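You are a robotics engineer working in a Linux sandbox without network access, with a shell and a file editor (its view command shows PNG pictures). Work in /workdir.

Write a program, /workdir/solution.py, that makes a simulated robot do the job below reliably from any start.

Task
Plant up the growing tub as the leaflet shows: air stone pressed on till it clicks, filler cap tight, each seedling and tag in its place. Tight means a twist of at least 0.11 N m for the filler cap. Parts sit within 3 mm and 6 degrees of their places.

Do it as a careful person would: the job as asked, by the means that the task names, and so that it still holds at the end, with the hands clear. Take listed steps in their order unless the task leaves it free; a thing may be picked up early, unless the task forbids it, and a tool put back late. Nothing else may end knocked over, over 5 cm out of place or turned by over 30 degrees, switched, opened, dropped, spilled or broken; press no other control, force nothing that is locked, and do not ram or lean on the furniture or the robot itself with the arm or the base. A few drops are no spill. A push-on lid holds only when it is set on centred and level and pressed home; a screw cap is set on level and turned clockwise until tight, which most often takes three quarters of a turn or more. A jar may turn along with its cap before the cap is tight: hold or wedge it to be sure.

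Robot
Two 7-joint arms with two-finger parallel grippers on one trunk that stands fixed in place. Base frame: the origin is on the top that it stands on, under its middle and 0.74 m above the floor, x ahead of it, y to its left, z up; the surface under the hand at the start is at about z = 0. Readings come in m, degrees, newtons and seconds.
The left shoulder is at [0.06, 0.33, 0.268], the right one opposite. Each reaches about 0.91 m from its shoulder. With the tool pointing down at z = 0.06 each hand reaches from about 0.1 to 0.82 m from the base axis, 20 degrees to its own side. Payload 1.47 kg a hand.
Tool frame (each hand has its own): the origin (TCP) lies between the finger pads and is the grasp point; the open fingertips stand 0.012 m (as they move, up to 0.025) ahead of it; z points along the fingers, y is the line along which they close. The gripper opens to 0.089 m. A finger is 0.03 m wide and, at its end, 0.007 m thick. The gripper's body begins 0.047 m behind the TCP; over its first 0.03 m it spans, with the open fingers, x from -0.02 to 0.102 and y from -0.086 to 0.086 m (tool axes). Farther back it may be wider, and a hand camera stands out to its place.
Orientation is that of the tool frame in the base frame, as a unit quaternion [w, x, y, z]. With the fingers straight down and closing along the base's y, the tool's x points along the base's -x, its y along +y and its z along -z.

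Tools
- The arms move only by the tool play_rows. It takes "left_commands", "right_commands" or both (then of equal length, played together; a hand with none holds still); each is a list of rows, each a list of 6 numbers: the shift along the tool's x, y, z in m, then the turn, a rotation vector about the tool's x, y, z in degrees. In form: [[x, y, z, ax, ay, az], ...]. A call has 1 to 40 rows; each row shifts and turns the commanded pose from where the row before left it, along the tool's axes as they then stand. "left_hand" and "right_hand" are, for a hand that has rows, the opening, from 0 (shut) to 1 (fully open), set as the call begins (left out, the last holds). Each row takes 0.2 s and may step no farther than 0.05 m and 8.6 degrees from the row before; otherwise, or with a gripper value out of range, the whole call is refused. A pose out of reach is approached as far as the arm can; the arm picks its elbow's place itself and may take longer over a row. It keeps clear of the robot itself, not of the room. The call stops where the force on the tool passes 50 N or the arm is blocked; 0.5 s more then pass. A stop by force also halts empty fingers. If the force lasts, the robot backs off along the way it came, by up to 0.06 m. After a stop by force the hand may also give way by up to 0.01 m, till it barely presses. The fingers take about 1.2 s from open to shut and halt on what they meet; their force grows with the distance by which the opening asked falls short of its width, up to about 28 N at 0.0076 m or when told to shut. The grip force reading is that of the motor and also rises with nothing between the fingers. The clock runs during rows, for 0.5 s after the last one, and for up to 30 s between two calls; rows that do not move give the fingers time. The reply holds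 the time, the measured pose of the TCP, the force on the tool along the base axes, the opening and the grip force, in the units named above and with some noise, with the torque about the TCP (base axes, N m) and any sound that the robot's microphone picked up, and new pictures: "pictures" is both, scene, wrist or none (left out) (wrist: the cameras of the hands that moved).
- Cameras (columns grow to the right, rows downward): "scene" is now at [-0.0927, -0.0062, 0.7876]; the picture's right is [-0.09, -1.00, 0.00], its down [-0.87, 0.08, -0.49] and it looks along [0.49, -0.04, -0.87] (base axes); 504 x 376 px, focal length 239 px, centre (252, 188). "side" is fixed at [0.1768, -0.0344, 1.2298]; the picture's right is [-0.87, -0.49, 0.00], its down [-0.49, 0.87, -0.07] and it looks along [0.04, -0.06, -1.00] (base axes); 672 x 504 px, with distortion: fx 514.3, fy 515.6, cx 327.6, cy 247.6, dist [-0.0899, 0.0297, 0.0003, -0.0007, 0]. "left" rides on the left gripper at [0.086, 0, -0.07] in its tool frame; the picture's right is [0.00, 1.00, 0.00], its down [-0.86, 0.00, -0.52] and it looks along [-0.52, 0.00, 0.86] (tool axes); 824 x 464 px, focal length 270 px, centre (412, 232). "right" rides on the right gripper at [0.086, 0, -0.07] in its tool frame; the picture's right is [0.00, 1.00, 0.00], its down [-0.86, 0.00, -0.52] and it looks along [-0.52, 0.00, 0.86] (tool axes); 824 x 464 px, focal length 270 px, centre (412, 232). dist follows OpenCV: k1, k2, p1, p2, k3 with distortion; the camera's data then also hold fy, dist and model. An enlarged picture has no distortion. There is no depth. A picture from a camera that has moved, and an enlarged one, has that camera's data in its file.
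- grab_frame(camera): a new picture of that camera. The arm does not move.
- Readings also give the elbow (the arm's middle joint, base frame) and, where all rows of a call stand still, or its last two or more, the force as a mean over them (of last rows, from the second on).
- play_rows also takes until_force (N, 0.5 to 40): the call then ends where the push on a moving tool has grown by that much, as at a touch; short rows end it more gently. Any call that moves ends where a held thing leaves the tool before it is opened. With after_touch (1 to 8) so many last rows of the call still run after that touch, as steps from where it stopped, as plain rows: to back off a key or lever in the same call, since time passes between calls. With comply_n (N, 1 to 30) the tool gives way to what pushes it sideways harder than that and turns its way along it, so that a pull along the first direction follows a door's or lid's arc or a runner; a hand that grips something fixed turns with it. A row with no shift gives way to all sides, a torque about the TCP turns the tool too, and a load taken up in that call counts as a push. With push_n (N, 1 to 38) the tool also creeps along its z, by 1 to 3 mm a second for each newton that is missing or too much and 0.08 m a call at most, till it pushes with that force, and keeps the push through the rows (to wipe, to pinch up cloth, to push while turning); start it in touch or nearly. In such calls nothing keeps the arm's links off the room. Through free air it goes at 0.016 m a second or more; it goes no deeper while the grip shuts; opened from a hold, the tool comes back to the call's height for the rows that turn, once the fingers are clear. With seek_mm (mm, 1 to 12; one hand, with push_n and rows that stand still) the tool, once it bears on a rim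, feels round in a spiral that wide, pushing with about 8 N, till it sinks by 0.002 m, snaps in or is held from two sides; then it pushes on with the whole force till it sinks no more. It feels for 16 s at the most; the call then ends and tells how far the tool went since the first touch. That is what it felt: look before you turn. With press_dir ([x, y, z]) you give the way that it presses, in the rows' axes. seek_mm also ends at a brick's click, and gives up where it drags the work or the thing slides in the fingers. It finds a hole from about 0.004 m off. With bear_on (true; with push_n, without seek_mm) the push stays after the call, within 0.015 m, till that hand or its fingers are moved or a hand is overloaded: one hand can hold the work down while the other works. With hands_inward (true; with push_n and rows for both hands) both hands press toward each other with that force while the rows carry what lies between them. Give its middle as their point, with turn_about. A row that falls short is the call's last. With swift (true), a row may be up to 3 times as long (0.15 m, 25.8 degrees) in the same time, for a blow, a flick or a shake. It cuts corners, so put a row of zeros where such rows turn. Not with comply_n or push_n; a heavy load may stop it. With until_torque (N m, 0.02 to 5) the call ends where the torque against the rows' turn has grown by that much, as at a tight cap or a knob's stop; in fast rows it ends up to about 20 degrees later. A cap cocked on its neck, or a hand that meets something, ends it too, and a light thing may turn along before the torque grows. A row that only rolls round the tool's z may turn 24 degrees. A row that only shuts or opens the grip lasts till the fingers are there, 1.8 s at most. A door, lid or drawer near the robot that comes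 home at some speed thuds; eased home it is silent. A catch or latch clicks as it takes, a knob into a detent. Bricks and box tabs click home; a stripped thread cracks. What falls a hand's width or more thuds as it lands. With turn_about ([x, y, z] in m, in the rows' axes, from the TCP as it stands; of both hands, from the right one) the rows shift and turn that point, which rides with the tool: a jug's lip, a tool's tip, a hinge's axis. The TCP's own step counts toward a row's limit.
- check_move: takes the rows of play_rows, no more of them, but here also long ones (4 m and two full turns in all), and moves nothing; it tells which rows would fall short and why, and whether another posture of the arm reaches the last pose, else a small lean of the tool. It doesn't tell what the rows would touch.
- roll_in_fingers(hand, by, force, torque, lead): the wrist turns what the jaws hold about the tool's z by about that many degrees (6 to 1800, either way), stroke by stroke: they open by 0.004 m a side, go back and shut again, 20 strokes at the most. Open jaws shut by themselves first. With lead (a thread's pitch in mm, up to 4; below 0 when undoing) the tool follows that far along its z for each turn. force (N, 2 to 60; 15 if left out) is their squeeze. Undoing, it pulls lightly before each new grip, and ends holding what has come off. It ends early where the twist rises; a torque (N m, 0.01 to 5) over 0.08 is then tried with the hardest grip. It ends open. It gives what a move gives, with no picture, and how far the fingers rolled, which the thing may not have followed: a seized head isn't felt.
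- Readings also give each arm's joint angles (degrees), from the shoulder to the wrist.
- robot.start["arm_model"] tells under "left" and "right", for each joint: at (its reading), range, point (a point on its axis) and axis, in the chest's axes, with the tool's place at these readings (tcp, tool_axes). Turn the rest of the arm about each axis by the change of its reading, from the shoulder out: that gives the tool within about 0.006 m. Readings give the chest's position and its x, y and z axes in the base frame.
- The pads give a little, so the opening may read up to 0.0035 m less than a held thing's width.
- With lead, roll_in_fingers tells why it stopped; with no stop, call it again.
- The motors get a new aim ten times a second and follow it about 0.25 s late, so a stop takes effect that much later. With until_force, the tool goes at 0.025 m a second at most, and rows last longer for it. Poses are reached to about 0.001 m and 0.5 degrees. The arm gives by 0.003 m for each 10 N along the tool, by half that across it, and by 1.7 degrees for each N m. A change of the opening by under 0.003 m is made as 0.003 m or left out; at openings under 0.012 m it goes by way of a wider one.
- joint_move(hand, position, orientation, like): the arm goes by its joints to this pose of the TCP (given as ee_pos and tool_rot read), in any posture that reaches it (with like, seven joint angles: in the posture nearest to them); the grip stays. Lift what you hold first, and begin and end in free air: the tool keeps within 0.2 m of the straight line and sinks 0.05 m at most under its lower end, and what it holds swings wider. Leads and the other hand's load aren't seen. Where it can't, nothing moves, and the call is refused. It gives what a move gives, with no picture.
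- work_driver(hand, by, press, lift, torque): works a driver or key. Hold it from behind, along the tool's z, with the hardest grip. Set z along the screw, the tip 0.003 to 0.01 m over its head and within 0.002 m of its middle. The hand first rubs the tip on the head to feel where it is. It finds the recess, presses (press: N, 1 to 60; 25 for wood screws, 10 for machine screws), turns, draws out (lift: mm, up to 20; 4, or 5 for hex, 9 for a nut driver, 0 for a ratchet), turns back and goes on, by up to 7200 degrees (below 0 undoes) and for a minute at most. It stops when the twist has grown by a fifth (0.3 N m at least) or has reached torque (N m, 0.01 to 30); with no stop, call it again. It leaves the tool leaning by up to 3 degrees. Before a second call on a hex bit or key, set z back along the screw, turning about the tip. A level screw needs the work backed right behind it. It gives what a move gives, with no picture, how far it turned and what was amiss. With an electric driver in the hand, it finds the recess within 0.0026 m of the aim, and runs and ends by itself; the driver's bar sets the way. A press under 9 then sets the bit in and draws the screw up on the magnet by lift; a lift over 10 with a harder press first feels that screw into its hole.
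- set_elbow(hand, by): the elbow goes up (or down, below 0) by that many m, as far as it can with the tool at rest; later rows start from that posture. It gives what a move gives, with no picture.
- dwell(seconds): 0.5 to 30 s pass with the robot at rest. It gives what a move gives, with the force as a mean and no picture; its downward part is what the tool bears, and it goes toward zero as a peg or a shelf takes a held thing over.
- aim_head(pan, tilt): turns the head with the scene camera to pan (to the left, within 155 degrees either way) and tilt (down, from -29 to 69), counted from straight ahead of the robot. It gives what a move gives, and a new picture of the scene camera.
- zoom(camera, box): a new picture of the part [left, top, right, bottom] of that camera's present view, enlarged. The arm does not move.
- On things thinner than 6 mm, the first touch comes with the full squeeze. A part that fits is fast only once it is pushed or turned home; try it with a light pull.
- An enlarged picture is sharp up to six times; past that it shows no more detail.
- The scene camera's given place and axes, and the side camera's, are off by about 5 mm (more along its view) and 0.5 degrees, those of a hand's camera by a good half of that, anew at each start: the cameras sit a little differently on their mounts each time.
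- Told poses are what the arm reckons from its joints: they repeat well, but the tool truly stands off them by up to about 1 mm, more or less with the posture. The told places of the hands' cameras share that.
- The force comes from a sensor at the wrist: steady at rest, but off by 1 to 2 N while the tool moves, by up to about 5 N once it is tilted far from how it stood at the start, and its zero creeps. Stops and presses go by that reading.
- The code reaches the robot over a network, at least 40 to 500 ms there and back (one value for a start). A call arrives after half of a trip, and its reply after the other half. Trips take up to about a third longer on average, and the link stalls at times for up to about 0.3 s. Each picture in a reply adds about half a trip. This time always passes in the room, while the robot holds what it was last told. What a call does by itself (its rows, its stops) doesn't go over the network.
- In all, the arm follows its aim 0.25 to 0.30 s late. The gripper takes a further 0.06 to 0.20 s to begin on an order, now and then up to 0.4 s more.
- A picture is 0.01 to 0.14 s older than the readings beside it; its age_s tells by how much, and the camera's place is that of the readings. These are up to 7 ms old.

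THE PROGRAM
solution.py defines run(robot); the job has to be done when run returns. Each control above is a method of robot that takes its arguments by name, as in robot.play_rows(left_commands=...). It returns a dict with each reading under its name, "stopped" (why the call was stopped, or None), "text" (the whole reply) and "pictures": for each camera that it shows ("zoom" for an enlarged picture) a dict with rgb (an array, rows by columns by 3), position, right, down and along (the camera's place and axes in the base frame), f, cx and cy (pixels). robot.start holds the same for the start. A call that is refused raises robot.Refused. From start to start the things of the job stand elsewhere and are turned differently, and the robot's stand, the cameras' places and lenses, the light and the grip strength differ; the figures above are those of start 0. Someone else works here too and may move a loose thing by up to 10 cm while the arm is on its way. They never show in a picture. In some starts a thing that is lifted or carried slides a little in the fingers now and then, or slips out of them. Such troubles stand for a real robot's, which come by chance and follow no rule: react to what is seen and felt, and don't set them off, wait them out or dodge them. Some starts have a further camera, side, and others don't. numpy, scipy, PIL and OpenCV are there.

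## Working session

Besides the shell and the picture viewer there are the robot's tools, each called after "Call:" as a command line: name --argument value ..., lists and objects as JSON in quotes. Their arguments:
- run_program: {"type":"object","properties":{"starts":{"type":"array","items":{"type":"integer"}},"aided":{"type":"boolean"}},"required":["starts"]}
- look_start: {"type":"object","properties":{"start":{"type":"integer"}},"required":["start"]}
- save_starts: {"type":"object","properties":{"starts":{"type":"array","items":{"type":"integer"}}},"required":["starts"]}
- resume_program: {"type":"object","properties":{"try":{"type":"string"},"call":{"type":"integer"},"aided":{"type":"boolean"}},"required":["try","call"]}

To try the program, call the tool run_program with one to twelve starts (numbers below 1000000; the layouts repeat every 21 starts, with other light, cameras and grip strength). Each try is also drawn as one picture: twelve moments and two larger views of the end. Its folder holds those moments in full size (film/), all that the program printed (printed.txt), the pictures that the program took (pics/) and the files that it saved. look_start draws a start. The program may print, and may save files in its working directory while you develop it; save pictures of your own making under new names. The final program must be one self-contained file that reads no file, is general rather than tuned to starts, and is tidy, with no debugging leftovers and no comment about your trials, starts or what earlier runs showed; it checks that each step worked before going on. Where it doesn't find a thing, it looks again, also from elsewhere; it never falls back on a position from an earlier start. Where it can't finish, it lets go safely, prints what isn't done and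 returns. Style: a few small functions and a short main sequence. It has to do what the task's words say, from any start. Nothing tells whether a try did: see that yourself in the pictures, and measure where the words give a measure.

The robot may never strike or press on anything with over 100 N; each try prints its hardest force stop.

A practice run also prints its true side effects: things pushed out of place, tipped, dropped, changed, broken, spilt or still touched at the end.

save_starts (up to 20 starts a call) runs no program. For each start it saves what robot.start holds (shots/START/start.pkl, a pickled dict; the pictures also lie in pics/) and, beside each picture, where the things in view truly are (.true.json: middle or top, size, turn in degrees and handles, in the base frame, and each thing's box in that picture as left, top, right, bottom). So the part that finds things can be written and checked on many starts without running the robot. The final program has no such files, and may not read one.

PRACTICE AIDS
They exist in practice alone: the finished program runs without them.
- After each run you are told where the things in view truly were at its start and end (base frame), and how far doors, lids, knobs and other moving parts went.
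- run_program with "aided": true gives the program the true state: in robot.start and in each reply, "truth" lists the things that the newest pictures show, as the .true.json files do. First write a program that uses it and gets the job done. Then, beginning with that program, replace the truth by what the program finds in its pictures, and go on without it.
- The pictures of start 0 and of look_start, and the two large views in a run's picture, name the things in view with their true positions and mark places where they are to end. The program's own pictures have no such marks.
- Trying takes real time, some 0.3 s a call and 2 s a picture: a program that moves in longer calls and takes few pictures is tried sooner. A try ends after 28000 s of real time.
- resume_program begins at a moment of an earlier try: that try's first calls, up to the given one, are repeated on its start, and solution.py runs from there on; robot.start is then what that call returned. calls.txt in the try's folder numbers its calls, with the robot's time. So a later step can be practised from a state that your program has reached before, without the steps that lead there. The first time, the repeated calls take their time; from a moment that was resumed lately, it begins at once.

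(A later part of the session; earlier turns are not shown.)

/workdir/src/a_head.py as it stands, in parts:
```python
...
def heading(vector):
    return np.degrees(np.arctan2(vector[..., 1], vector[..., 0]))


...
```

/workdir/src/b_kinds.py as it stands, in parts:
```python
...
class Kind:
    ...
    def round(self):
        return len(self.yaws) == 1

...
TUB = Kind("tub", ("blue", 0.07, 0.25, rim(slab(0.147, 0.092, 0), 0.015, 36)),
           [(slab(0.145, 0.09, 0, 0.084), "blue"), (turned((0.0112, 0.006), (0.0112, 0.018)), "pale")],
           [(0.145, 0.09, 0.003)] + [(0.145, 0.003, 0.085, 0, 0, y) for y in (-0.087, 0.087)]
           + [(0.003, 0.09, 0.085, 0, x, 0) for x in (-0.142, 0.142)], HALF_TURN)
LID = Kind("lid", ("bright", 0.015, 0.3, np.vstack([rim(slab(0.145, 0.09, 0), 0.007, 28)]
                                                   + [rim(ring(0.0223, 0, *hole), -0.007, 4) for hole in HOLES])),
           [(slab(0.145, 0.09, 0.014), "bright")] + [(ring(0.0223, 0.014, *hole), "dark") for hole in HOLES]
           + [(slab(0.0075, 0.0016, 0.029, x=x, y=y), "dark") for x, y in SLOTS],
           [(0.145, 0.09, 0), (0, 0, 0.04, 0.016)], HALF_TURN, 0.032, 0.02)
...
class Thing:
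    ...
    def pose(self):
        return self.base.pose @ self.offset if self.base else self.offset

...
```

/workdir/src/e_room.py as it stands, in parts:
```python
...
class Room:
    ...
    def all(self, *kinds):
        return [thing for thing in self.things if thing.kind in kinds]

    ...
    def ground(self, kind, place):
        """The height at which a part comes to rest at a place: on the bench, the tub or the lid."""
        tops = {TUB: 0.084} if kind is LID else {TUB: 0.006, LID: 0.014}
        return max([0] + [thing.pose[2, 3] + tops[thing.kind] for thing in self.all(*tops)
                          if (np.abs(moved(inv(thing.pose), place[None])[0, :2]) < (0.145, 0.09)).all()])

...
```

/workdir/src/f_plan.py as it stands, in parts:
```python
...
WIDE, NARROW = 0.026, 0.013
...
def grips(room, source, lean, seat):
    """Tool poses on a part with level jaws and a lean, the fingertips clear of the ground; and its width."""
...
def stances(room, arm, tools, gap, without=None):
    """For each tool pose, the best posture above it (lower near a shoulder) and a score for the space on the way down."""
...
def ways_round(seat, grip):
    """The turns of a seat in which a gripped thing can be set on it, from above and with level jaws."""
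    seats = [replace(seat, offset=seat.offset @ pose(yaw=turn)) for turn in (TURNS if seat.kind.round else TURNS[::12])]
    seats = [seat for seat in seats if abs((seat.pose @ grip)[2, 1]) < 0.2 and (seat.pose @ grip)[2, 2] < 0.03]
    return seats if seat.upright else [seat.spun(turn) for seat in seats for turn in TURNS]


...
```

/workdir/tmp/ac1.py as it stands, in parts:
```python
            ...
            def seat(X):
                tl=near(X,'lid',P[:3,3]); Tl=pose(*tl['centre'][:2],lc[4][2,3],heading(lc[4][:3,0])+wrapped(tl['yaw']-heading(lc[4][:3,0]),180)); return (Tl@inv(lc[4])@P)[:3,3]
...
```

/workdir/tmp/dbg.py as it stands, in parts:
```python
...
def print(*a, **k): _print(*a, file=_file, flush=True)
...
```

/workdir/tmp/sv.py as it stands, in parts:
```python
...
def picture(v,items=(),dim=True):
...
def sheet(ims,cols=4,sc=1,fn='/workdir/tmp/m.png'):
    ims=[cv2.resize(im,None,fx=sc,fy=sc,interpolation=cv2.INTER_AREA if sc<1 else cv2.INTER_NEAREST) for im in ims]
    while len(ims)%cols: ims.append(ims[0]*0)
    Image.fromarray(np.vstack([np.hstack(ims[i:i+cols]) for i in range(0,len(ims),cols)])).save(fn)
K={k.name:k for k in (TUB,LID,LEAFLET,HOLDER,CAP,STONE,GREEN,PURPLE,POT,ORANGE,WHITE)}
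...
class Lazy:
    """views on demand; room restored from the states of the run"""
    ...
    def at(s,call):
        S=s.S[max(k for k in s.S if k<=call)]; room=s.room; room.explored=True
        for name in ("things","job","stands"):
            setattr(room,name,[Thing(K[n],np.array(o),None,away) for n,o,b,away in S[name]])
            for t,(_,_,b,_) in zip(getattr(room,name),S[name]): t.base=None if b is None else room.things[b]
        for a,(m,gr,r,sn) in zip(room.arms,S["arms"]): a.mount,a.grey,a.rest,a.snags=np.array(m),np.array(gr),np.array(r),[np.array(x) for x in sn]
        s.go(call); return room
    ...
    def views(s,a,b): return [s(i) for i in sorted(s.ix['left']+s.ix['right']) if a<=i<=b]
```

```bash
cd /workdir && for s in 89 90 88 98; do echo == $s; grep -E "SETBACK|CARRY|SHOVE|DROP|GAVE|identify|REFUSED|left the" runs/043_start$s/notes.txt | cut -c1-150 | awk 'f||/SETBACK/{f=1;print}' | head -60; done
```

```text
== 89
SETBACK something slipped out of the right hand
[474] identify white tag d=[ -50.9  -72.  -182.2] 94.8/90.0 ERR=[0.  0.1 0.1] tilt 90 yaw 0.6 1.0 6 
[474] CARRY white tag left 90.0 -> 0.0 lean 12.0 78.0 -0.79 26.0
     [490] t=1076.3 joint_move the held thing left the tool; the commanded p []
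SETBACK something slipped out of the left hand
[535] identify white tag d=[ -18.   153.6 -182.2] 157.8/90.0 ERR=[ 0.3 -0.5  0.1] tilt 90 yaw 0.4 0.99 6 
SETBACK no hand can take the white tag to its place
[576] identify white tag d=[ 0.  -0.2  0. ] 0.0/90.0 ERR=[ 0.3 -0.7  0.1] tilt 90 yaw 0.5 0.99 6 
[576] CARRY white tag right 0.0 -> 0.0 lean 0.0 0.0 11.57 26.0
SETBACK no hand can take the white tag to its place
[642] identify white tag d=[-0.1  0.1  0. ] 0.0/90.0 ERR=[ 0.2 -0.7  0.1] tilt 90 yaw 0.5 1.0 6 
SETBACK no hand can take the white tag to its place
[683] identify white tag d=[ 0.1 -0.   0. ] -0.0/90.0 ERR=[ 0.2 -0.6  0.1] tilt 90 yaw 0.4 1.0 6 
SETBACK no hand can take the white tag to its place
[724] identify white tag d=[ 0.  -0.1  0. ] 0.0/90.0 ERR=[ 0.3 -0.7  0.1] tilt 90 yaw 0.4 1.0 6 
[747] identify white tag d=[-335.9   72.7   87.9] 180.0/0.0 ERR=[-21.9  24.6  -0. ] tilt 0 yaw 88.4 0.77 6 
[760] identify white tag d=[-356.7  -70.9   91.9] -129.3/81.9 ERR=[-32.8 -86.8 -25.2] tilt 0 yaw -17.0 0.72 4 
[783] identify white tag d=[231.8  73.5   0.5] -89.6/75.9 ERR=[249.7  69.4   8.9] tilt 90 yaw -88.3 0.32 6 
[804] identify white tag d=[-334.2   21.6  101.5] -120.6/90.4 ERR=[-26.5 -59.9 -20.7] tilt 0 yaw -1.4 0.62 6 
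[826] identify white tag d=[0.3 0.3 0. ] 0.0/90.0 ERR=[ 0.6 -0.4  0.1] tilt 90 yaw 0.6 1.0 6 
SETBACK no hand can take the white tag to its place
[867] identify white tag d=[-0.3 -0.3  0. ] -0.0/90.0 ERR=[ 0.2 -0.7  0.1] tilt 90 yaw 0.5 0.98 6 
[885] identify white tag d=[-360.9  -75.    86.8] 147.5/82.8 ERR=[ -12.9 -121.7  -30.8] tilt 0 yaw -75.7 0.58 5 
[907] identify white tag d=[-297.7   90.5   89. ] -0.0/90.0 ERR=[ -9.3  20.7 -32.9] tilt 0 yaw -39.6 0.43 6 
[929] identify white tag d=[-0.6  0.3  0. ] 0.0/90.0 ERR=[ 0.1 -0.1  0.1] tilt 90 yaw 0.7 0.97 6 
[950] identify white tag d=[-50.2 -52.1   0. ] -180.0/90.0 ERR=[  0.2 -15.5   0.1] tilt 90 yaw -47.4 0.51 6 
[971] identify white tag d=[-54.4 -21.6  94.7] -86.3/78.0 ERR=[-43.9 -24.9 101.9] tilt 90 yaw -71.8 0.61 6 
[992] identify white tag d=[ 0.  -0.2  0. ] 0.0/90.0 ERR=[ 0.7 -0.6  0.1] tilt 90 yaw 0.7 0.99 6 
SETBACK no hand can take the white tag to its place
[1033] identify white tag d=[-0.4 -0.2  0. ] -0.0/90.0 ERR=[ 0.2 -0.7  0.1] tilt 90 yaw 0.5 1.0 6 
[1054] identify white tag d=[-51.  -94.1   0. ] -180.0/90.0 ERR=[-18.1 -34.9   0.1] tilt 90 yaw 2.6 0.44 6 
[1067] identify white tag d=[-357.6  -74.1   90.6] -137.1/83.3 ERR=[-33.4 -89.8 -27.3] tilt 0 yaw -13.4 0.69 4 
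[1089] identify white tag d=[-0.3 -0.7  0. ] -0.0/90.0 ERR=[ 0.3 -1.2  0.1] tilt 90 yaw 0.4 0.98 6 
[1110] identify white tag d=[-136.1  -55.7   87.9] 0.0/0.0 ERR=[-118.8  -26.6  122. ] tilt 90 yaw 29.3 0.49 6 
[1132] identify white tag d=[-296.8   89.7   89. ] -0.0/90.0 ERR=[ -8.6  20.  -32.9] tilt 0 yaw -40.2 0.43 6 
[1154] identify white tag d=[-0.4  0.4  0. ] 0.0/90.0 ERR=[ 0.4 -0.2  0.1] tilt 90 yaw 0.8 1.01 6 
SETBACK no hand can take the white tag to its place
[1195] identify white tag d=[ 0.2 -0.5  0. ] -0.0/90.0 ERR=[ 0.3 -0.6  0.1] tilt 90 yaw 0.3 0.98 6 
[1218] identify white tag d=[-332.5  -31.5   88.5] -7.6/13.3 ERR=[-15.3 -86.1  -0.3] tilt 0 yaw 3.2 0.57 6 lid
[1231] identify white tag d=[-356.   -70.5   92.2] -128.6/82.7 ERR=[-32.8 -85.6 -25.3] tilt 0 yaw -15.3 0.69 4 
[1254] identify white tag d=[232.1  72.7   1. ] -90.3/76.4 ERR=[249.8  69.2   9.1] tilt 90 yaw 89.8 0.32 6 
[1275] identify white tag d=[-290.8   32.1   87.9] -180.0/0.0 ERR=[ 23.1 -15.4  -0. ] tilt 0 yaw -29.5 0.46 6 
[1297] identify white tag d=[ 0.2 -0.2  0. ] -0.0/90.0 ERR=[ 0.5 -0.4  0.1] tilt 90 yaw 0.7 0.97 6 
[1320] identify white tag d=[  -4.1 -263.6   15.1] -77.2/80.5 ERR=[  12.6 -267.7   20.8] tilt 90 yaw -15.4 0.61 6 
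SETBACK no hand can take the white tag to its place
[1362] identify white tag d=[ 0.  -0.1  0. ] 0.0/90.0 ERR=[ 0.3 -0.7  0.1] tilt 90 yaw 0.4 0.99 6 
[1384] identify white tag d=[-323.9   99.1   -1.1] 0.0/0.0 ERR=[ -9.8  51.  -89. ] tilt 0 yaw 35.8 0.41 6 
[1401] identify white tag d=[-358.4  -72.6   91.9] -131.3/81.6 ERR=[-34.4 -88.5 -25. ] tilt 0 yaw -16.9 0.75 5 
[1423] identify white tag d=[ -83.1 -103.4   87.9] -180.0/0.0 ERR=[-66.  -74.4 122. ] tilt 90 yaw -38.5 0.44 6 
[1444] identify white tag d=[0.4 0.2 0. ] 0.0/90.0 ERR=[ 0.8 -0.5  0.1] tilt 90 yaw 0.6 0.98 6 
[1465] identify white tag d=[-141.4 -111.1   89. ] -180.0/90.0 ERR=[-90.4 -83.   89.1] tilt 90 yaw -61.4 0.39 6 
[1488] identify white tag d=[-349.2   -7.    94.7] -85.8/78.0 ERR=[-40.6 -87.9 -20.1] tilt 0 yaw -89.6 0.61 6 
SETBACK no hand can take the white tag to its place
== 90
SETBACK the lid is not where it was
[267] identify net pot d=[ 0.   1.  -0.4] 3.3/0.0 ERR=[-12.7  61.6   0. ] tilt 0 0.8 6 
[290] identify net pot d=[ 12.4 -68.1  36.4] -177.2/180.0 ERR=[-0.3 -7.4  0.8] tilt 0 0.73 6 
[313] identify net pot d=[149.2 294.8  62.6] 86.0/0.0 ERR=[136.4 355.5  63. ] tilt 0 0.62 6 lid
[334] identify net pot d=[132.2 164.1  62.6] 86.0/0.0 ERR=[119.5 224.8  63. ] tilt 0 0.59 6 lid
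[356] identify net pot d=[ 12.3 -59.2  -0.4] 5.2/0.0 ERR=[-0.5  1.5  0. ] tilt 0 0.84 6 
[377] identify net pot d=[ 12.  -59.4  -0.4] 3.9/0.0 ERR=[-0.7  1.2  0. ] tilt 0 0.85 6 
[377] CARRY net pot right 0.0 -> 0.0 lean 36.0 36.0 6.71 26.0
[400] CARRY net pot left 0.0 -> 0.0 lean 12.0 12.0 10.99 26.0
[424] CARRY net pot right 0.0 -> 0.0 lean 0.0 0.0 14.08 26.0
[448] CARRY net pot right 0.0 -> 0.0 lean 0.0 0.0 14.07 26.0
[471] CARRY net pot right 0.0 -> 0.0 lean 36.0 36.0 6.13 26.0
[494] CARRY net pot left 0.0 -> 0.0 lean 12.0 12.0 10.99 26.0
[518] CARRY purple seedling right 0.0 -> 0.0 lean 12.0 12.0 6.82 26.0
[542] CARRY green seedling left 0.0 -> 0.0 lean 0.0 0.0 14.31 26.0
[566] CARRY purple seedling right 0.0 -> 0.0 lean 12.0 12.0 8.51 26.0
[590] CARRY green seedling left 0.0 -> 0.0 lean 0.0 0.0 14.31 26.0
[614] CARRY orange tag left 0.0 -> 0.0 lean 0.0 0.0 13.59 26.0
[639] CARRY orange tag right 0.0 -> 0.0 lean 0.0 0.0 13.39 26.0
[665] CARRY white tag right 0.0 -> 0.0 lean 0.0 0.0 13.54 26.0
[688] CARRY white tag right 0.0 -> 0.0 lean 0.0 0.0 13.46 26.0
== 88
SETBACK the lid is not where it was
[223] identify net pot d=[-0.1 -0.4 -0.8] 4.1/0.0 ERR=[0.4 0.2 0. ] tilt 0 1.0 6 
[223] CARRY net pot left 0.0 -> 0.0 lean 12.0 12.0 10.82 26.0
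[246] CARRY net pot right 0.0 -> 0.0 lean 42.0 42.0 3.14 26.0
[270] CARRY net pot left 0.0 -> 0.0 lean 12.0 12.0 10.47 26.0
[296] CARRY net pot right 0.0 -> 0.0 lean 0.0 0.0 13.8 26.0
[320] CARRY net pot right 0.0 -> 0.0 lean 12.0 12.0 11.04 26.0
[343] CARRY purple seedling left 0.0 -> 0.0 lean 0.0 0.0 11.26 26.0
[367] CARRY green seedling left 0.0 -> 0.0 lean 0.0 0.0 14.37 26.0
[390] CARRY purple seedling right 0.0 -> 0.0 lean 0.0 0.0 14.33 26.0
[414] CARRY green seedling right 0.0 -> 0.0 lean 12.0 12.0 11.22 26.0
[439] CARRY orange tag left 0.0 -> 0.0 lean 0.0 0.0 13.73 26.0
[465] CARRY orange tag right 0.0 -> 0.0 lean 0.0 0.0 11.54 26.0
     [477] t=972.6 play_rows the held thing left the tool; the commanded p []
SETBACK something slipped out of the right hand
[519] identify orange tag d=[ -0.4   0.2 -29.4] -0.2/0.0 ERR=[-0.1  0.7  0. ] tilt 0 yaw 2.7 0.94 6 tag holder
[519] CARRY orange tag right 0.0 -> 0.0 lean 0.0 0.0 11.44 26.0
[542] CARRY white tag right 0.0 -> 0.0 lean 0.0 0.0 13.61 26.0
[567] CARRY white tag left 0.0 -> 0.0 lean 24.0 24.0 9.35 26.0
== 98
SETBACK the net pot is not where it was
[303] identify net pot d=[-51.2  51.5   0. ] -5.3/0.0 ERR=[-0.6  0.2  0. ] tilt 0 0.98 6 
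[303] CARRY net pot right 0.0 -> 0.0 lean 0.0 0.0 14.13 26.0
[326] CARRY purple seedling right 0.0 -> 0.0 lean 42.0 42.0 5.18 26.0
[349] CARRY purple seedling right 0.0 -> 0.0 lean 0.0 0.0 14.34 26.0
[372] CARRY green seedling right 0.0 -> 0.0 lean 12.0 12.0 10.12 26.0
[395] CARRY purple seedling right 0.0 -> 0.0 lean 0.0 0.0 14.39 26.0
[418] CARRY green seedling right 0.0 -> 0.0 lean 12.0 12.0 7.24 26.0
[441] CARRY orange tag right 0.0 -> 0.0 lean 0.0 0.0 13.34 26.0
[466] CARRY orange tag right 0.0 -> 0.0 lean 0.0 0.0 13.36 26.0
SETBACK the orange tag does not go into its place
[594] identify orange tag d=[ -0.3   0.6 -11.4] -0.2/0.0 ERR=[0.6 1.  0. ] tilt 0 yaw -0.3 0.94 6 tag holder
[594] CARRY orange tag right 0.0 -> 0.0 lean 0.0 0.0 13.39 26.0
[619] CARRY white tag right 0.0 -> 0.0 lean 0.0 0.0 13.64 26.0
[644] CARRY white tag right 0.0 -> 0.0 lean 0.0 0.0 13.71 26.0
```

```bash
cd /workdir && cat > tmp/q1.py <<'E'
import sys; sys.path.insert(0,'/workdir/tmp')
from s4 import *
ims=[]
for d,calls in (('043_start92',(294,297)),('043_start104',(128,131))):
    Z=Lazy(d); room=Z.at(calls[0])
    for c in calls:
        v=Z(c); it=[(K[n].outlines,T) for i,w,n,T0,T in Z.N if i==c]
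        ims.append(picture(v,it))
sheet(ims,2)
E
python3 tmp/q1.py; for s in 88 90; do grep -B8 -m1 "SETBACK the lid" runs/043_start$s/notes.txt | cut -c1-160; done; awk '/^\[466\]/,/^\[594\]/' runs/043_start98/notes.txt | cut -c1-140 | grep -v "force on the tool" | head -50
```

```text
[163] locate net pot d=[0.7 2.1 0. ] -0.0/0.0 ERR=[ 1.5 -0.4  0. ] tilt 0 [1.]
[166] locate net pot d=[-0.3 -0.2  0. ] 0.1/0.0 ERR=[ 1.1 -0.6  0. ] tilt 0 [0.9839 0.9403]
[173] in hand net pot d=[-1.9  0.6 -0.9] -0.0/0.1 ERR=[-0.6 -0.5 -0.8] tilt 0 [0.8406]
[173] locate lid d=[-6.1 -5.5  0. ] -4.5/0.0 ERR=[-6.4 -6.9 -0. ] tilt 0 yaw 12.1 [0.1342]
[175] in hand net pot d=[-1.1 -1.1 -0.7] -0.0/0.1 ERR=[ 0.  -0.3  0.3] tilt 0 [0.8571]
[178] in hand net pot d=[-1.  -1.2 -0.7] -0.0/0.2 ERR=[-0.5 -0.9  0.5] tilt 0 [0.8286]
     [180] t=394.6 play_rows the force on the tool changed by as much as w []
[180] short net pot d=[ 0.4 -0.1  0.1] -0.4/0.1
SETBACK the lid is not where it was
[207] locate net pot d=[-0.7 -3.1  0. ] 0.5/0.0 ERR=[-0.3  0.5  0. ] tilt 0 [0.9839]
[210] locate net pot d=[ 0.1 -0.2  0. ] -0.3/0.0 ERR=[-0.2  0.2  0. ] tilt 0 [0.9839 0.9231]
[217] in hand net pot d=[-0.6  0.6 -0.5] 0.0/0.2 ERR=[-1.2  0.7 -0.3] tilt 0 [0.7971]
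[217] locate lid d=[-6.1  6.5  0. ] -3.2/0.0 ERR=[-6.7  5.1 -0. ] tilt 0 yaw 6.2 [0.2793]
[219] in hand net pot d=[-0.9 -0.6 -0.7] -0.0/0.2 ERR=[-0.7 -0.9 -0.7] tilt 1 [0.8116]
[222] in hand net pot d=[-1.1 -0.8 -0.4] 0.0/0.4 ERR=[-1.1 -0.8 -0.5] tilt 0 [0.8551]
     [224] t=541.5 play_rows the force on the tool changed by as much as w []
[224] short net pot d=[0.4 0.6 0.1] 0.0/0.1
SETBACK the lid is not where it was
[466] check orange tag d=[-2.8  1.1  0. ] 0.3/2.9 ERR=[-1.8  0.9 -0. ] tilt 0 yaw 0.1 0.83
[466] CARRY orange tag right 0.0 -> 0.0 lean 0.0 0.0 13.36 26.0
[470] locate tag holder d=[ 0.4 -0.4  0. ] -0.0/0.0 [0.9796]
[473] locate tag holder d=[0.1 0.4 0. ] -0.0/0.0 [0.9796 0.9437]
[480] in hand orange tag d=[-0.4 -0.  -0. ] -0.0/0.3 ERR=[-0.7 -0.7 12.5] tilt 0 yaw 0.0 [0.8471]
[480] locate lid d=[0.4 0.5 0. ] -0.1/0.0 ERR=[-0.5  0.7  0. ] tilt 0 yaw -0.3 [1.]
[483] in hand orange tag d=[ 0.  0. -0.] 0.0/0.3 ERR=[ 0.2  0.  13.3] tilt 0 yaw -0.3 [0.8605]
[483] locate lid d=[ 0.1 -0.1  0. ] 0.0/0.0 ERR=[-0.4  0.6  0. ] tilt 0 yaw -0.3 [1.     0.9388]
[485] short orange tag d=[ 0.8  0.2 23.4] 0.1/0.4
[486] short orange tag d=[ 2.2  0.2 12.7] 0.1/0.3
[489] short orange tag d=[ 0.3  0.6 12.8] -0.0/0.3
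[490] short orange tag d=[ 1.7  0.7 12.6] -0.0/0.7
[493] short orange tag d=[ 0.7 -0.8 12.6] -0.0/0.4
[494] short orange tag d=[ 2.3 -0.7 12.7] -0.0/0.5
[497] short orange tag d=[-1.6  0.4 12.9] -0.0/0.2
[498] short orange tag d=[ 0.2  0.9 12.8] -0.0/0.3
[501] short orange tag d=[ 2.3 -0.3 12.6] -0.1/0.3
[502] short orange tag d=[ 3.6 -0.1 12.5] -0.1/0.3
[505] short orange tag d=[-0.8 -1.2 12.8] 0.4/0.1
[506] short orange tag d=[ 0.7 -0.9 12.5] 0.4/0.4
[509] short orange tag d=[ 1.5  0.5 12.8] -0.1/0.4
[510] short orange tag d=[ 2.3  0.5 12.6] -0.1/0.3
[512] short orange tag d=[ 5.7 -6.9 11.8] 0.4/1.1
[516] in hand orange tag d=[-0.2 -0.  -0. ] 0.0/0.2 ERR=[-0.1  1.3 11.9] tilt 0 yaw 0.4 [0.8621]
[516] locate tag holder d=[-0.3  0.   0. ] 0.1/0.0 [1.]
[519] in hand orange tag d=[-0.1  0.   0. ] 0.0/0.5 ERR=[-0.3  0.3 12.2] tilt 1 yaw -0.1 [0.8851]
[519] locate tag holder d=[-0.  -2.4  0. ] -0.0/0.0 [0.8763 1.    ]
[521] short orange tag d=[ 0.8  0.1 23.8] 0.1/0.2
[522] short orange tag d=[ 2.1  0.8 22.2] 0.2/0.3
[525] short orange tag d=[ 0.2 -1.2 23.2] 0.2/0.3
[526] short orange tag d=[ 1.7 -0.6 21.6] 0.3/0.3
[529] short orange tag d=[ 0.3  1.2 11.7] -0.1/0.2
[530] short orange tag d=[ 1.6  1.1 11.9] -0.1/0.4
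[533] short orange tag d=[ 2.5 -0.7 11.7] 0.2/0.3
[534] short orange tag d=[ 3.6 -0.8 11.8] 0.3/0.4
[537] short orange tag d=[-1.5  0.7 11.7] -0.3/0.4
[538] short orange tag d=[-0.2  0.4 11.7] -0.1/0.3
[541] short orange tag d=[ 1.8  1.7 11.7] 0.2/0.3
[542] short orange tag d=[ 3.4  1.3 11.6] 0.2/0.4
[545] short orange tag d=[-2.3 -0.6 11.6] -0.2/0.4
[546] short orange tag d=[-0.7 -0.8 11.8] -0.1/0.2
[548] short orange tag d=[-0.4 -1.4 11.2] -0.5/0.4
SETBACK the orange tag does not go into its place
[594] identify orange tag d=[ -0.3   0.6 -11.4] -0.2/0.0 ERR=[0.6 1.  0. ] tilt 0 yaw -0.3 0.94 6 tag holder
```

View /workdir/tmp/m.png

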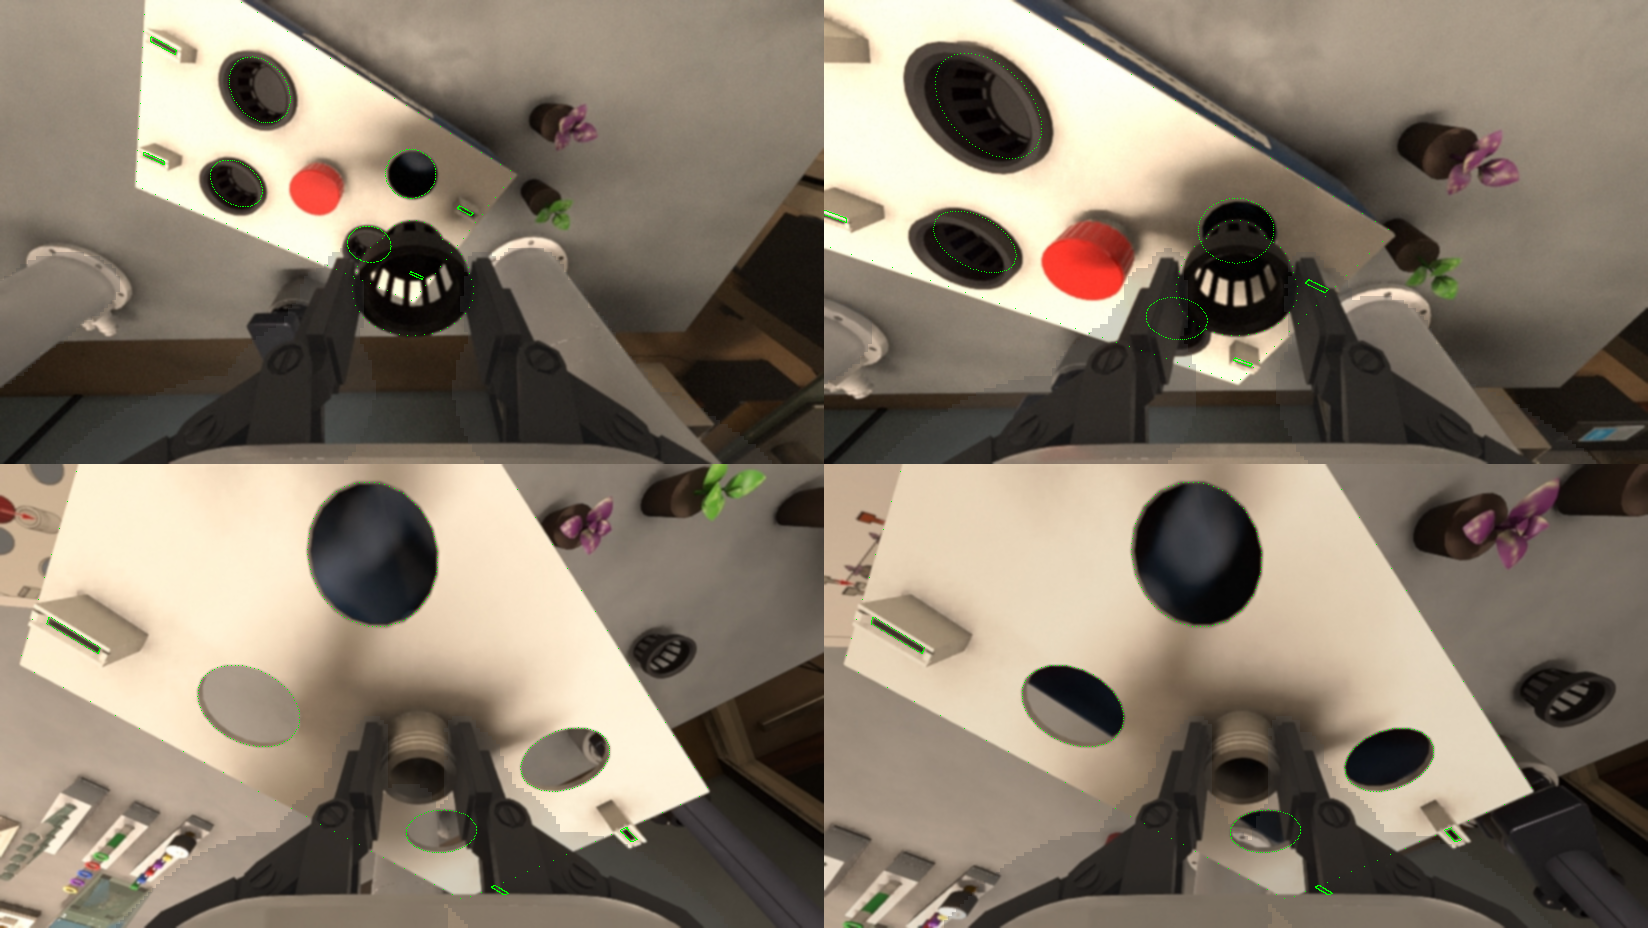

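```bash
cd /workdir && grep calibrate runs/043_start92/notes.txt | cut -c1-260; cat > tmp/q2.py <<'E'
import sys; sys.path.insert(0,'/workdir/tmp')
from s4 import *
Z=Lazy('043_start104')
last=None
for i,(n,kw,r) in enumerate(Z.L[:230]):
    for t in r.get('truth',[]) or []:
        if t['name']=='growing tub':
            k=(np.round(t['centre'],3).tolist(),t['yaw'])
            if k!=last: print(i,k)
            last=k
room=Z.at(205)
lid=room.all(LID)[0]; seat=room.job[1]
print(lid.pose.round(4), lid.upright, room.ground(LID,lid.middle), seat.pose.round(3))
for lean in (0,12):
    h,w=grips(room,lid,lean,seat); print(lean,len(h))
    for a in room.arms:
        if len(h):
            print(a.side,stances(room,a,lid.pose@h,w+WIDE,lid)[1].round(3), [len(ways_round(seat,g)) for g in h])
            print([stances(room,a,np.array([s.pose@g for s in ways_round(seat,g)]),w+NARROW,lid)[1].max().round(3) for g in h])
print([(t.kind.name,t.pose[:3,3].round(3).tolist(),t.away) for t in room.things])
E
python3 tmp/q2.py
```

```text
[46] calibrate tub d=[0. 0. 0.] 0.0/0.0 ERR=[-0.   0.3 -0.5] tilt 0 yaw 0.1 [0.99 0.82 0.79 0.98  nan 0.84 0.71 0.86 0.88 0.85 0.77] [-0.0002 -0.0002 -0.0005 -0.1527 -0.0703  0.2013]
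[68] calibrate tub d=[0. 0. 0.] -0.0/0.0 ERR=[ 0.6  0.5 -0.5] tilt 0 yaw 0.3 [1.   0.84 0.72 0.86 0.72 0.92 0.73 0.92 0.93 0.87 0.8 ] [-0.0011  0.004   0.0023 -0.2245  0.2531  0.233 ]
0 ([0.294, 0.115, 0.043], 3.0)
[[ 0.279 -0.96   0.001  0.451]
 [ 0.96   0.279  0.003  0.507]
 [-0.003  0.001  1.    -0.   ]
 [ 0.     0.     0.     1.   ]] True 0 [[ 0.999 -0.05   0.     0.294]
 [ 0.05   0.999  0.     0.107]
 [ 0.     0.     1.     0.075]
 [ 0.     0.     0.     1.   ]]
0 24
left [-1.    -1.001 -1.001 -1.001 -1.001 -1.001 -1.001 -1.002 -1.002 -1.002 -1.002 -1.001 -1.001 -1.001 -1.001 -1.001 -1.001 -1.001 -1.    -1.    -1.    -1.    -1.    -1.   ] [2, 2, 2, 2, 2, 2, 2, 2, 2, 2, 2, 2, 2, 2, 2, 2, 2, 2, 2, 2, 2, 2, 2, 2]
[np.float64(0.012), np.float64(0.011), np.float64(0.011), np.float64(0.011), np.float64(0.011), np.float64(0.011), np.float64(0.012), np.float64(0.012), np.float64(0.012), np.float64(0.012), np.float64(0.012), np.float64(0.012), np.float64(0.012), np.float64(0.011), np.float64(0.011), np.float64(0.011), np.float64(0.011), np.float64(0.011), np.float64(0.012), np.float64(0.012), np.float64(0.012), np.float64(0.012), np.float64(0.012), np.float64(0.012)]
right [-1.    -1.    -1.    -1.001 -1.001 -1.001 -1.001 -1.001 -1.001 -1.001 -1.002 -1.002 -1.002 -1.002 -1.001 -1.001 -1.001 -1.001 -1.001 -1.001 -1.001 -1.    -1.    -1.   ] [2, 2, 2, 2, 2, 2, 2, 2, 2, 2, 2, 2, 2, 2, 2, 2, 2, 2, 2, 2, 2, 2, 2, 2]
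[np.float64(0.011), np.float64(0.012), np.float64(0.012), np.float64(0.012), np.float64(0.012), np.float64(0.012), np.float64(0.012), np.float64(0.012), np.float64(0.011), np.float64(0.011), np.float64(0.011), np.float64(0.011), np.float64(0.011), np.float64(0.012), np.float64(0.012), np.float64(0.012), np.float64(0.012), np.float64(0.012), np.float64(0.012), np.float64(0.012), np.float64(0.011), np.float64(0.011), np.float64(0.011), np.float64(0.011)]
12 24
left [-1.001 -1.001 -1.001 -1.001 -1.001 -1.001 -1.001 -1.002 -1.002 -1.002 -1.002 -1.002 -1.001 -1.001 -1.001 -1.001 -1.001 -1.001 -1.    -1.    -1.    -1.    -1.    -1.   ] [2, 2, 2, 2, 2, 2, 2, 2, 2, 2, 2, 2, 2, 2, 2, 2, 2, 2, 2, 2, 2, 2, 2, 2]
[np.float64(0.011), np.float64(0.011), np.float64(0.011), np.float64(0.011), np.float64(0.011), np.float64(0.011), np.float64(0.011), np.float64(0.012), np.float64(0.012), np.float64(0.012), np.float64(0.012), np.float64(0.012), np.float64(0.011), np.float64(0.011), np.float64(0.011), np.float64(0.011), np.float64(0.011), np.float64(0.011), np.float64(0.011), np.float64(0.012), np.float64(0.012), np.float64(0.012), np.float64(0.012), np.float64(0.012)]
right [-1.    -1.    -1.    -1.001 -1.001 -1.001 -1.001 -1.001 -1.001 -1.001 -1.002 -1.002 -1.002 -1.002 -1.001 -1.001 -1.001 -1.001 -1.001 -1.001 -1.001 -1.    -1.    -1.   ] [2, 2, 2, 2, 2, 2, 2, 2, 2, 2, 2, 2, 2, 2, 2, 2, 2, 2, 2, 2, 2, 2, 2, 2]
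[np.float64(0.011), np.float64(0.011), np.float64(0.012), np.float64(0.012), np.float64(0.012), np.float64(0.012), np.float64(0.012), np.float64(0.011), np.float64(0.011), np.float64(0.011), np.float64(0.011), np.float64(0.011), np.float64(0.011), np.float64(0.011), np.float64(0.012), np.float64(0.012), np.float64(0.012), np.float64(0.012), np.float64(0.012), np.float64(0.011), np.float64(0.011), np.float64(0.011), np.float64(0.011), np.float64(0.011)]
[('tub', [0.294, 0.107, -0.0], False), ('lid', [0.451, 0.507, -0.0], False), ('tag holder', [0.467, -0.239, 0.0], False), ('leaflet', [0.381, 0.597, 0.0], False), ('filler cap', [0.188, 0.429, 0.0], False), ('air stone', [0.294, 0.107, 0.018], False), ('green seedling', [0.224, -0.143, 0.0], False), ('purple seedling', [0.268, -0.059, -0.0], False), ('green seedling', [0.126, -0.241, 0.0], False), ('purple seedling', [0.267, -0.265, -0.0], False), ('net pot', [0.635, -0.226, 0.0], False), ('net pot', [0.381, -0.275, 0.0], False), ('net pot', [0.072, -0.087, 0.0], False), ('net pot', [0.309, -0.364, 0.0], False), ('orange tag', [0.462, -0.167, 0.012], False), ('white tag', [0.465, -0.215, 0.012], False), ('white tag', [0.468, -0.263, 0.012], False), ('orange tag', [0.472, -0.311, 0.012], False)]
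```

```bash
cd /workdir && cat > tmp/q3.py <<'E'
import sys; sys.path.insert(0,'/workdir/tmp')
from s4 import *
Z=Lazy('043_start104')
for k in sorted(Z.S)[:6]: print(k,[(n,np.round(np.array(o)[:2,3],3).tolist(),round(float(heading(np.array(o)[:3,0])))) for n,o,b,a in Z.S[k]['things'][:4]])
room=Z.at(92)
for i in range(131,162):
    n,kw,r=Z.L[i]; print(i,n,{k:v for k,v in kw.items() if 'commands' not in k},r['left_ee_pos'],r['left_contact_force'],r['left_ft_torque'])
V=Z.views(92,113); tub=room.all(TUB)[0]
sheet([picture(v,[(TUB.outlines,tub.pose)],False) for v in V[:4]],2)
E
python3 tmp/q3.py | cut -c1-220; grep -h "short lid" runs/04[23]_start*/notes.txt | awk '{print $4,$5,$6,$7,$8}' | head -24 | tr '\n' ';'
```

```text
66 [('tub', [0.295, 0.107], 3), ('lid', [0.45, 0.506], 74), ('tag holder', [0.464, -0.239], -86), ('leaflet', [0.484, 0.088], -85)]
92 [('tub', [0.294, 0.106], 3), ('lid', [0.45, 0.506], 74), ('tag holder', [0.464, -0.239], -86), ('leaflet', [0.484, 0.088], -85)]
173 [('tub', [0.293, 0.106], 3), ('lid', [0.452, 0.508], 83), ('tag holder', [0.464, -0.239], -86), ('leaflet', [0.484, 0.088], -85)]
205 [('tub', [0.294, 0.107], 3), ('lid', [0.451, 0.507], 74), ('tag holder', [0.467, -0.239], -86), ('leaflet', [0.381, 0.597], -106)]
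227 [('tub', [0.294, 0.107], 3), ('lid', [0.429, 0.528], 74), ('tag holder', [0.467, -0.239], -86), ('leaflet', [0.381, 0.597], -106)]
259 [('tub', [0.295, 0.107], 3), ('lid', [0.451, 0.507], 74), ('tag holder', [0.467, -0.239], -86), ('leaflet', [0.384, 0.604], -107)]
d=[ 0.8 -0.5 0.6] -0.3/0.1;d=[0. 0.5 0.4] -0.1/0.2 ;d=[-0.6 -0.1 2.1] -0.2/0.0 ;d=[-0.1 -0.4 1.2] 0.1/0.1 ;d=[ 0.2 -0.7 0.9] -0.1/0.1;d=[ 0.8 -0.5 0.5] -0.3/0.2;d=[0.8 0.1 5. ] -0.0/0.2;d=[ 0.6 -1.8 1.4] 0.1/0.3;d=[0.1 0. 1.1] -0.1/0.2 ;d=[ 0.3 -0.2 0.8] -0.0/0.1;d=[ 0.2 -0.3 1. ];d=[-0.2 0.3 0.8] 0.1/0.2 ;d=[-0.2 -0.3 0.1] 0.0/0.2 ;d=[0.6 0.3 1.9] -0.1/0.2 ;d=[0.3 0.2 0.7] 0.0/0.1 ;d=[ 0. -0.3 0.9] -0.0/0.1;d=[0.1 0.2 0.6] -0.1/0.2 ;d=[ 0.4 0.1 12.4] 0.2/0.3;d=[ 1.9 -1.2 12.3] 0.3/0.3;d=[ 2.6 -0.9 12.4] 0.1/0.1;d=[ 3.5 -1.9 12. ];d=[-1.3 -0.1 12. ] -0.2/0.2;d=[ 0.1 -1.8 12. ];d=[ 1.5 0.9 11.8] -0.1/0.3;Traceback (most recent call last):
  File "/workdir/tmp/q3.py", line 7, in <module>
    n,kw,r=Z.L[i]; print(i,n,{k:v for k,v in kw.items() if 'commands' not in k},r['left_ee_pos'],r['left_contact_force'],r['left_ft_torque'])
                                                                                ~^^^^^^^^^^^^^^^
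KeyError: 'left_ee_pos'
```

View /workdir/tmp/m.png

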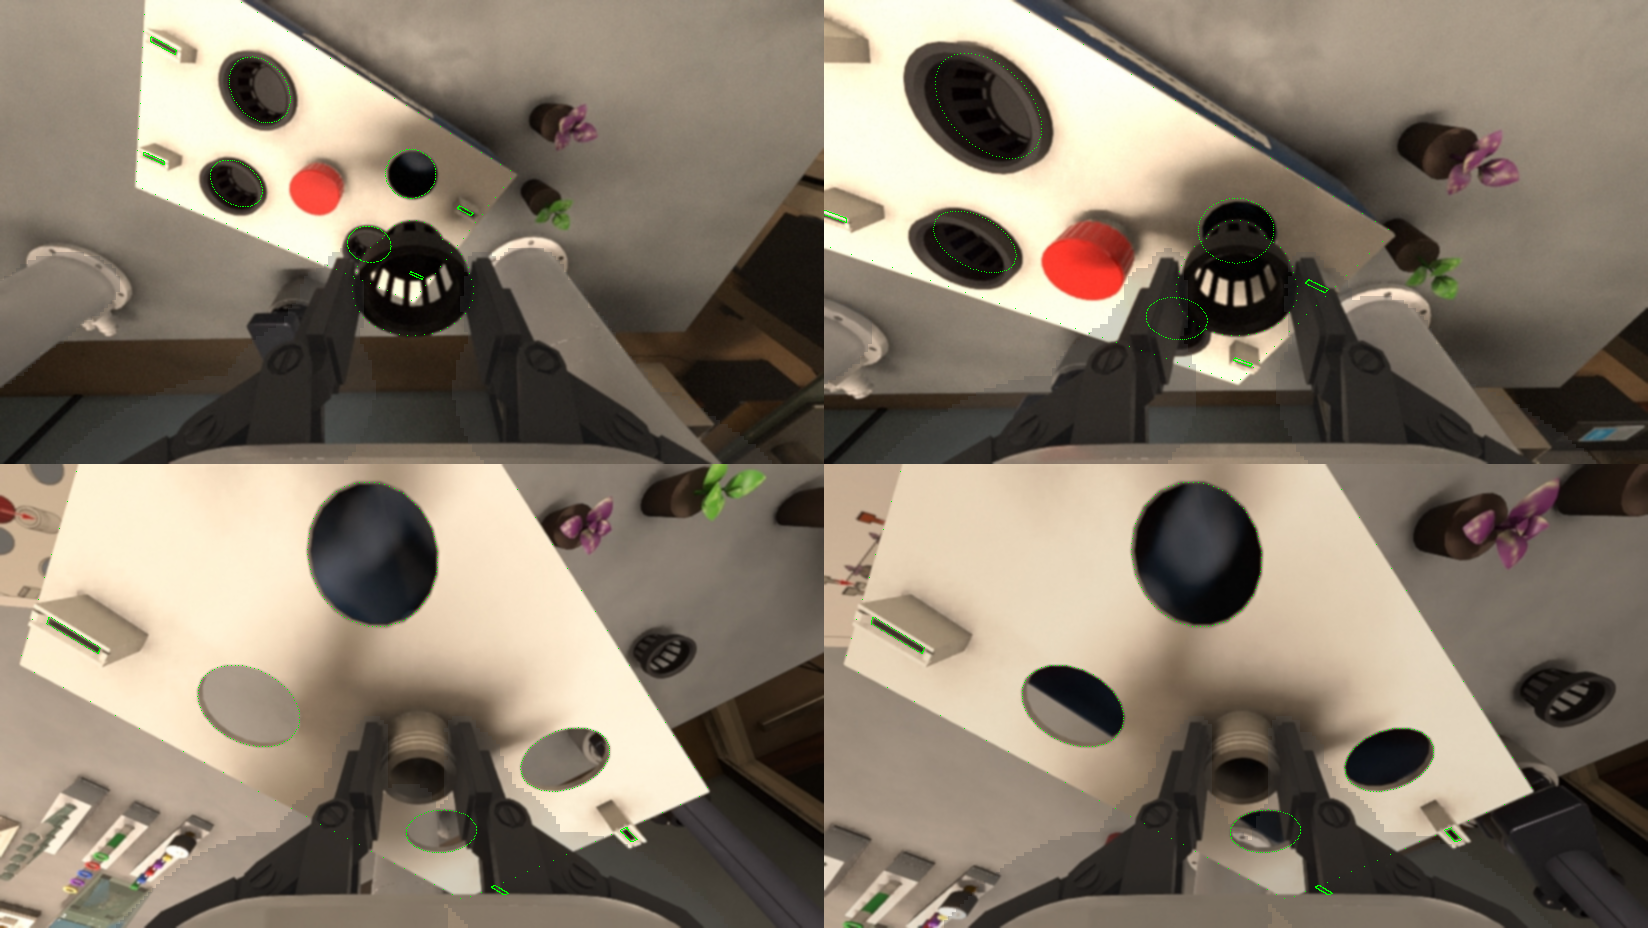

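```bash
cd /workdir && sed -i 's/for i in range(131,162):/for i in (133,134,135,137,138,157,158,160,161):/' tmp/q3.py && python3 tmp/q3.py | tail -9 | cut -c1-220; ls runs/043_start104/film; grep -n "" runs/043_start104/calls.txt | sed -n '133p;160p'
```

```text
133 play_rows {'until_force': 2.5} [0.294, 0.1068, 0.131] [0.0, -0.1, -1.8] [0.0, 0.11, -0.01]
134 play_rows {'push_n': 8, 'press_dir': [-0.003029227546975522, 0.003289161263877712, 0.9999900025493502]} [0.2952, 0.1056, 0.1309] [-1.4, 1.5, 7.4] [0.1, -0.08, 0.21]
135 play_rows {} [0.2942, 0.1073, 0.131] [-0.1, 0.0, -1.4] [-0.01, 0.15, -0.03]
137 play_rows {'until_force': 2.5} [0.2961, 0.106, 0.131] [0.2, -0.2, -2.5] [0.04, 0.05, 0.01]
138 play_rows {'push_n': 8, 'press_dir': [-0.00818399605186128, 0.0009770444505273837, 0.9999660332195112]} [0.297, 0.1052, 0.1306] [-1.0, 1.5, 7.0] [0.15, -0.11, 0.2]
157 play_rows {'until_force': 2.5} [0.2947, 0.105, 0.1303] [0.3, -0.2, -2.3] [0.05, 0.05, 0.0]
158 play_rows {'push_n': 8, 'press_dir': [-0.006315867292858634, 0.0002657419645524196, 0.9999800194011615]} [0.2958, 0.104, 0.1299] [-0.7, 1.8, 7.1] [0.11, 0.05, 0.13]
160 play_rows {'push_n': 10, 'press_dir': [-0.006319169046273559, 0.0002740506993793852, 0.9999799962993153], 'seek_mm': 4} [0.2961, 0.1047, 0.1276] [-1.0, 0.8, 6.5] [0.04, 0.15, 0.23]
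161 play_rows {} [0.2966, 0.1046, 0.156] [0.4, -0.1, -2.7] [0.04, 0.05, 0.0]
00_0s.png
01_38s.png
02_77s.png
03_101s.png
04_148s.png
05_215s.png
06_322s.png
07_496s.png
08_742s.png
09_881s.png
10_1029s.png
11_1109s.png
133:133 259.6 s play_rows
160:160 322.2 s play_rows
```

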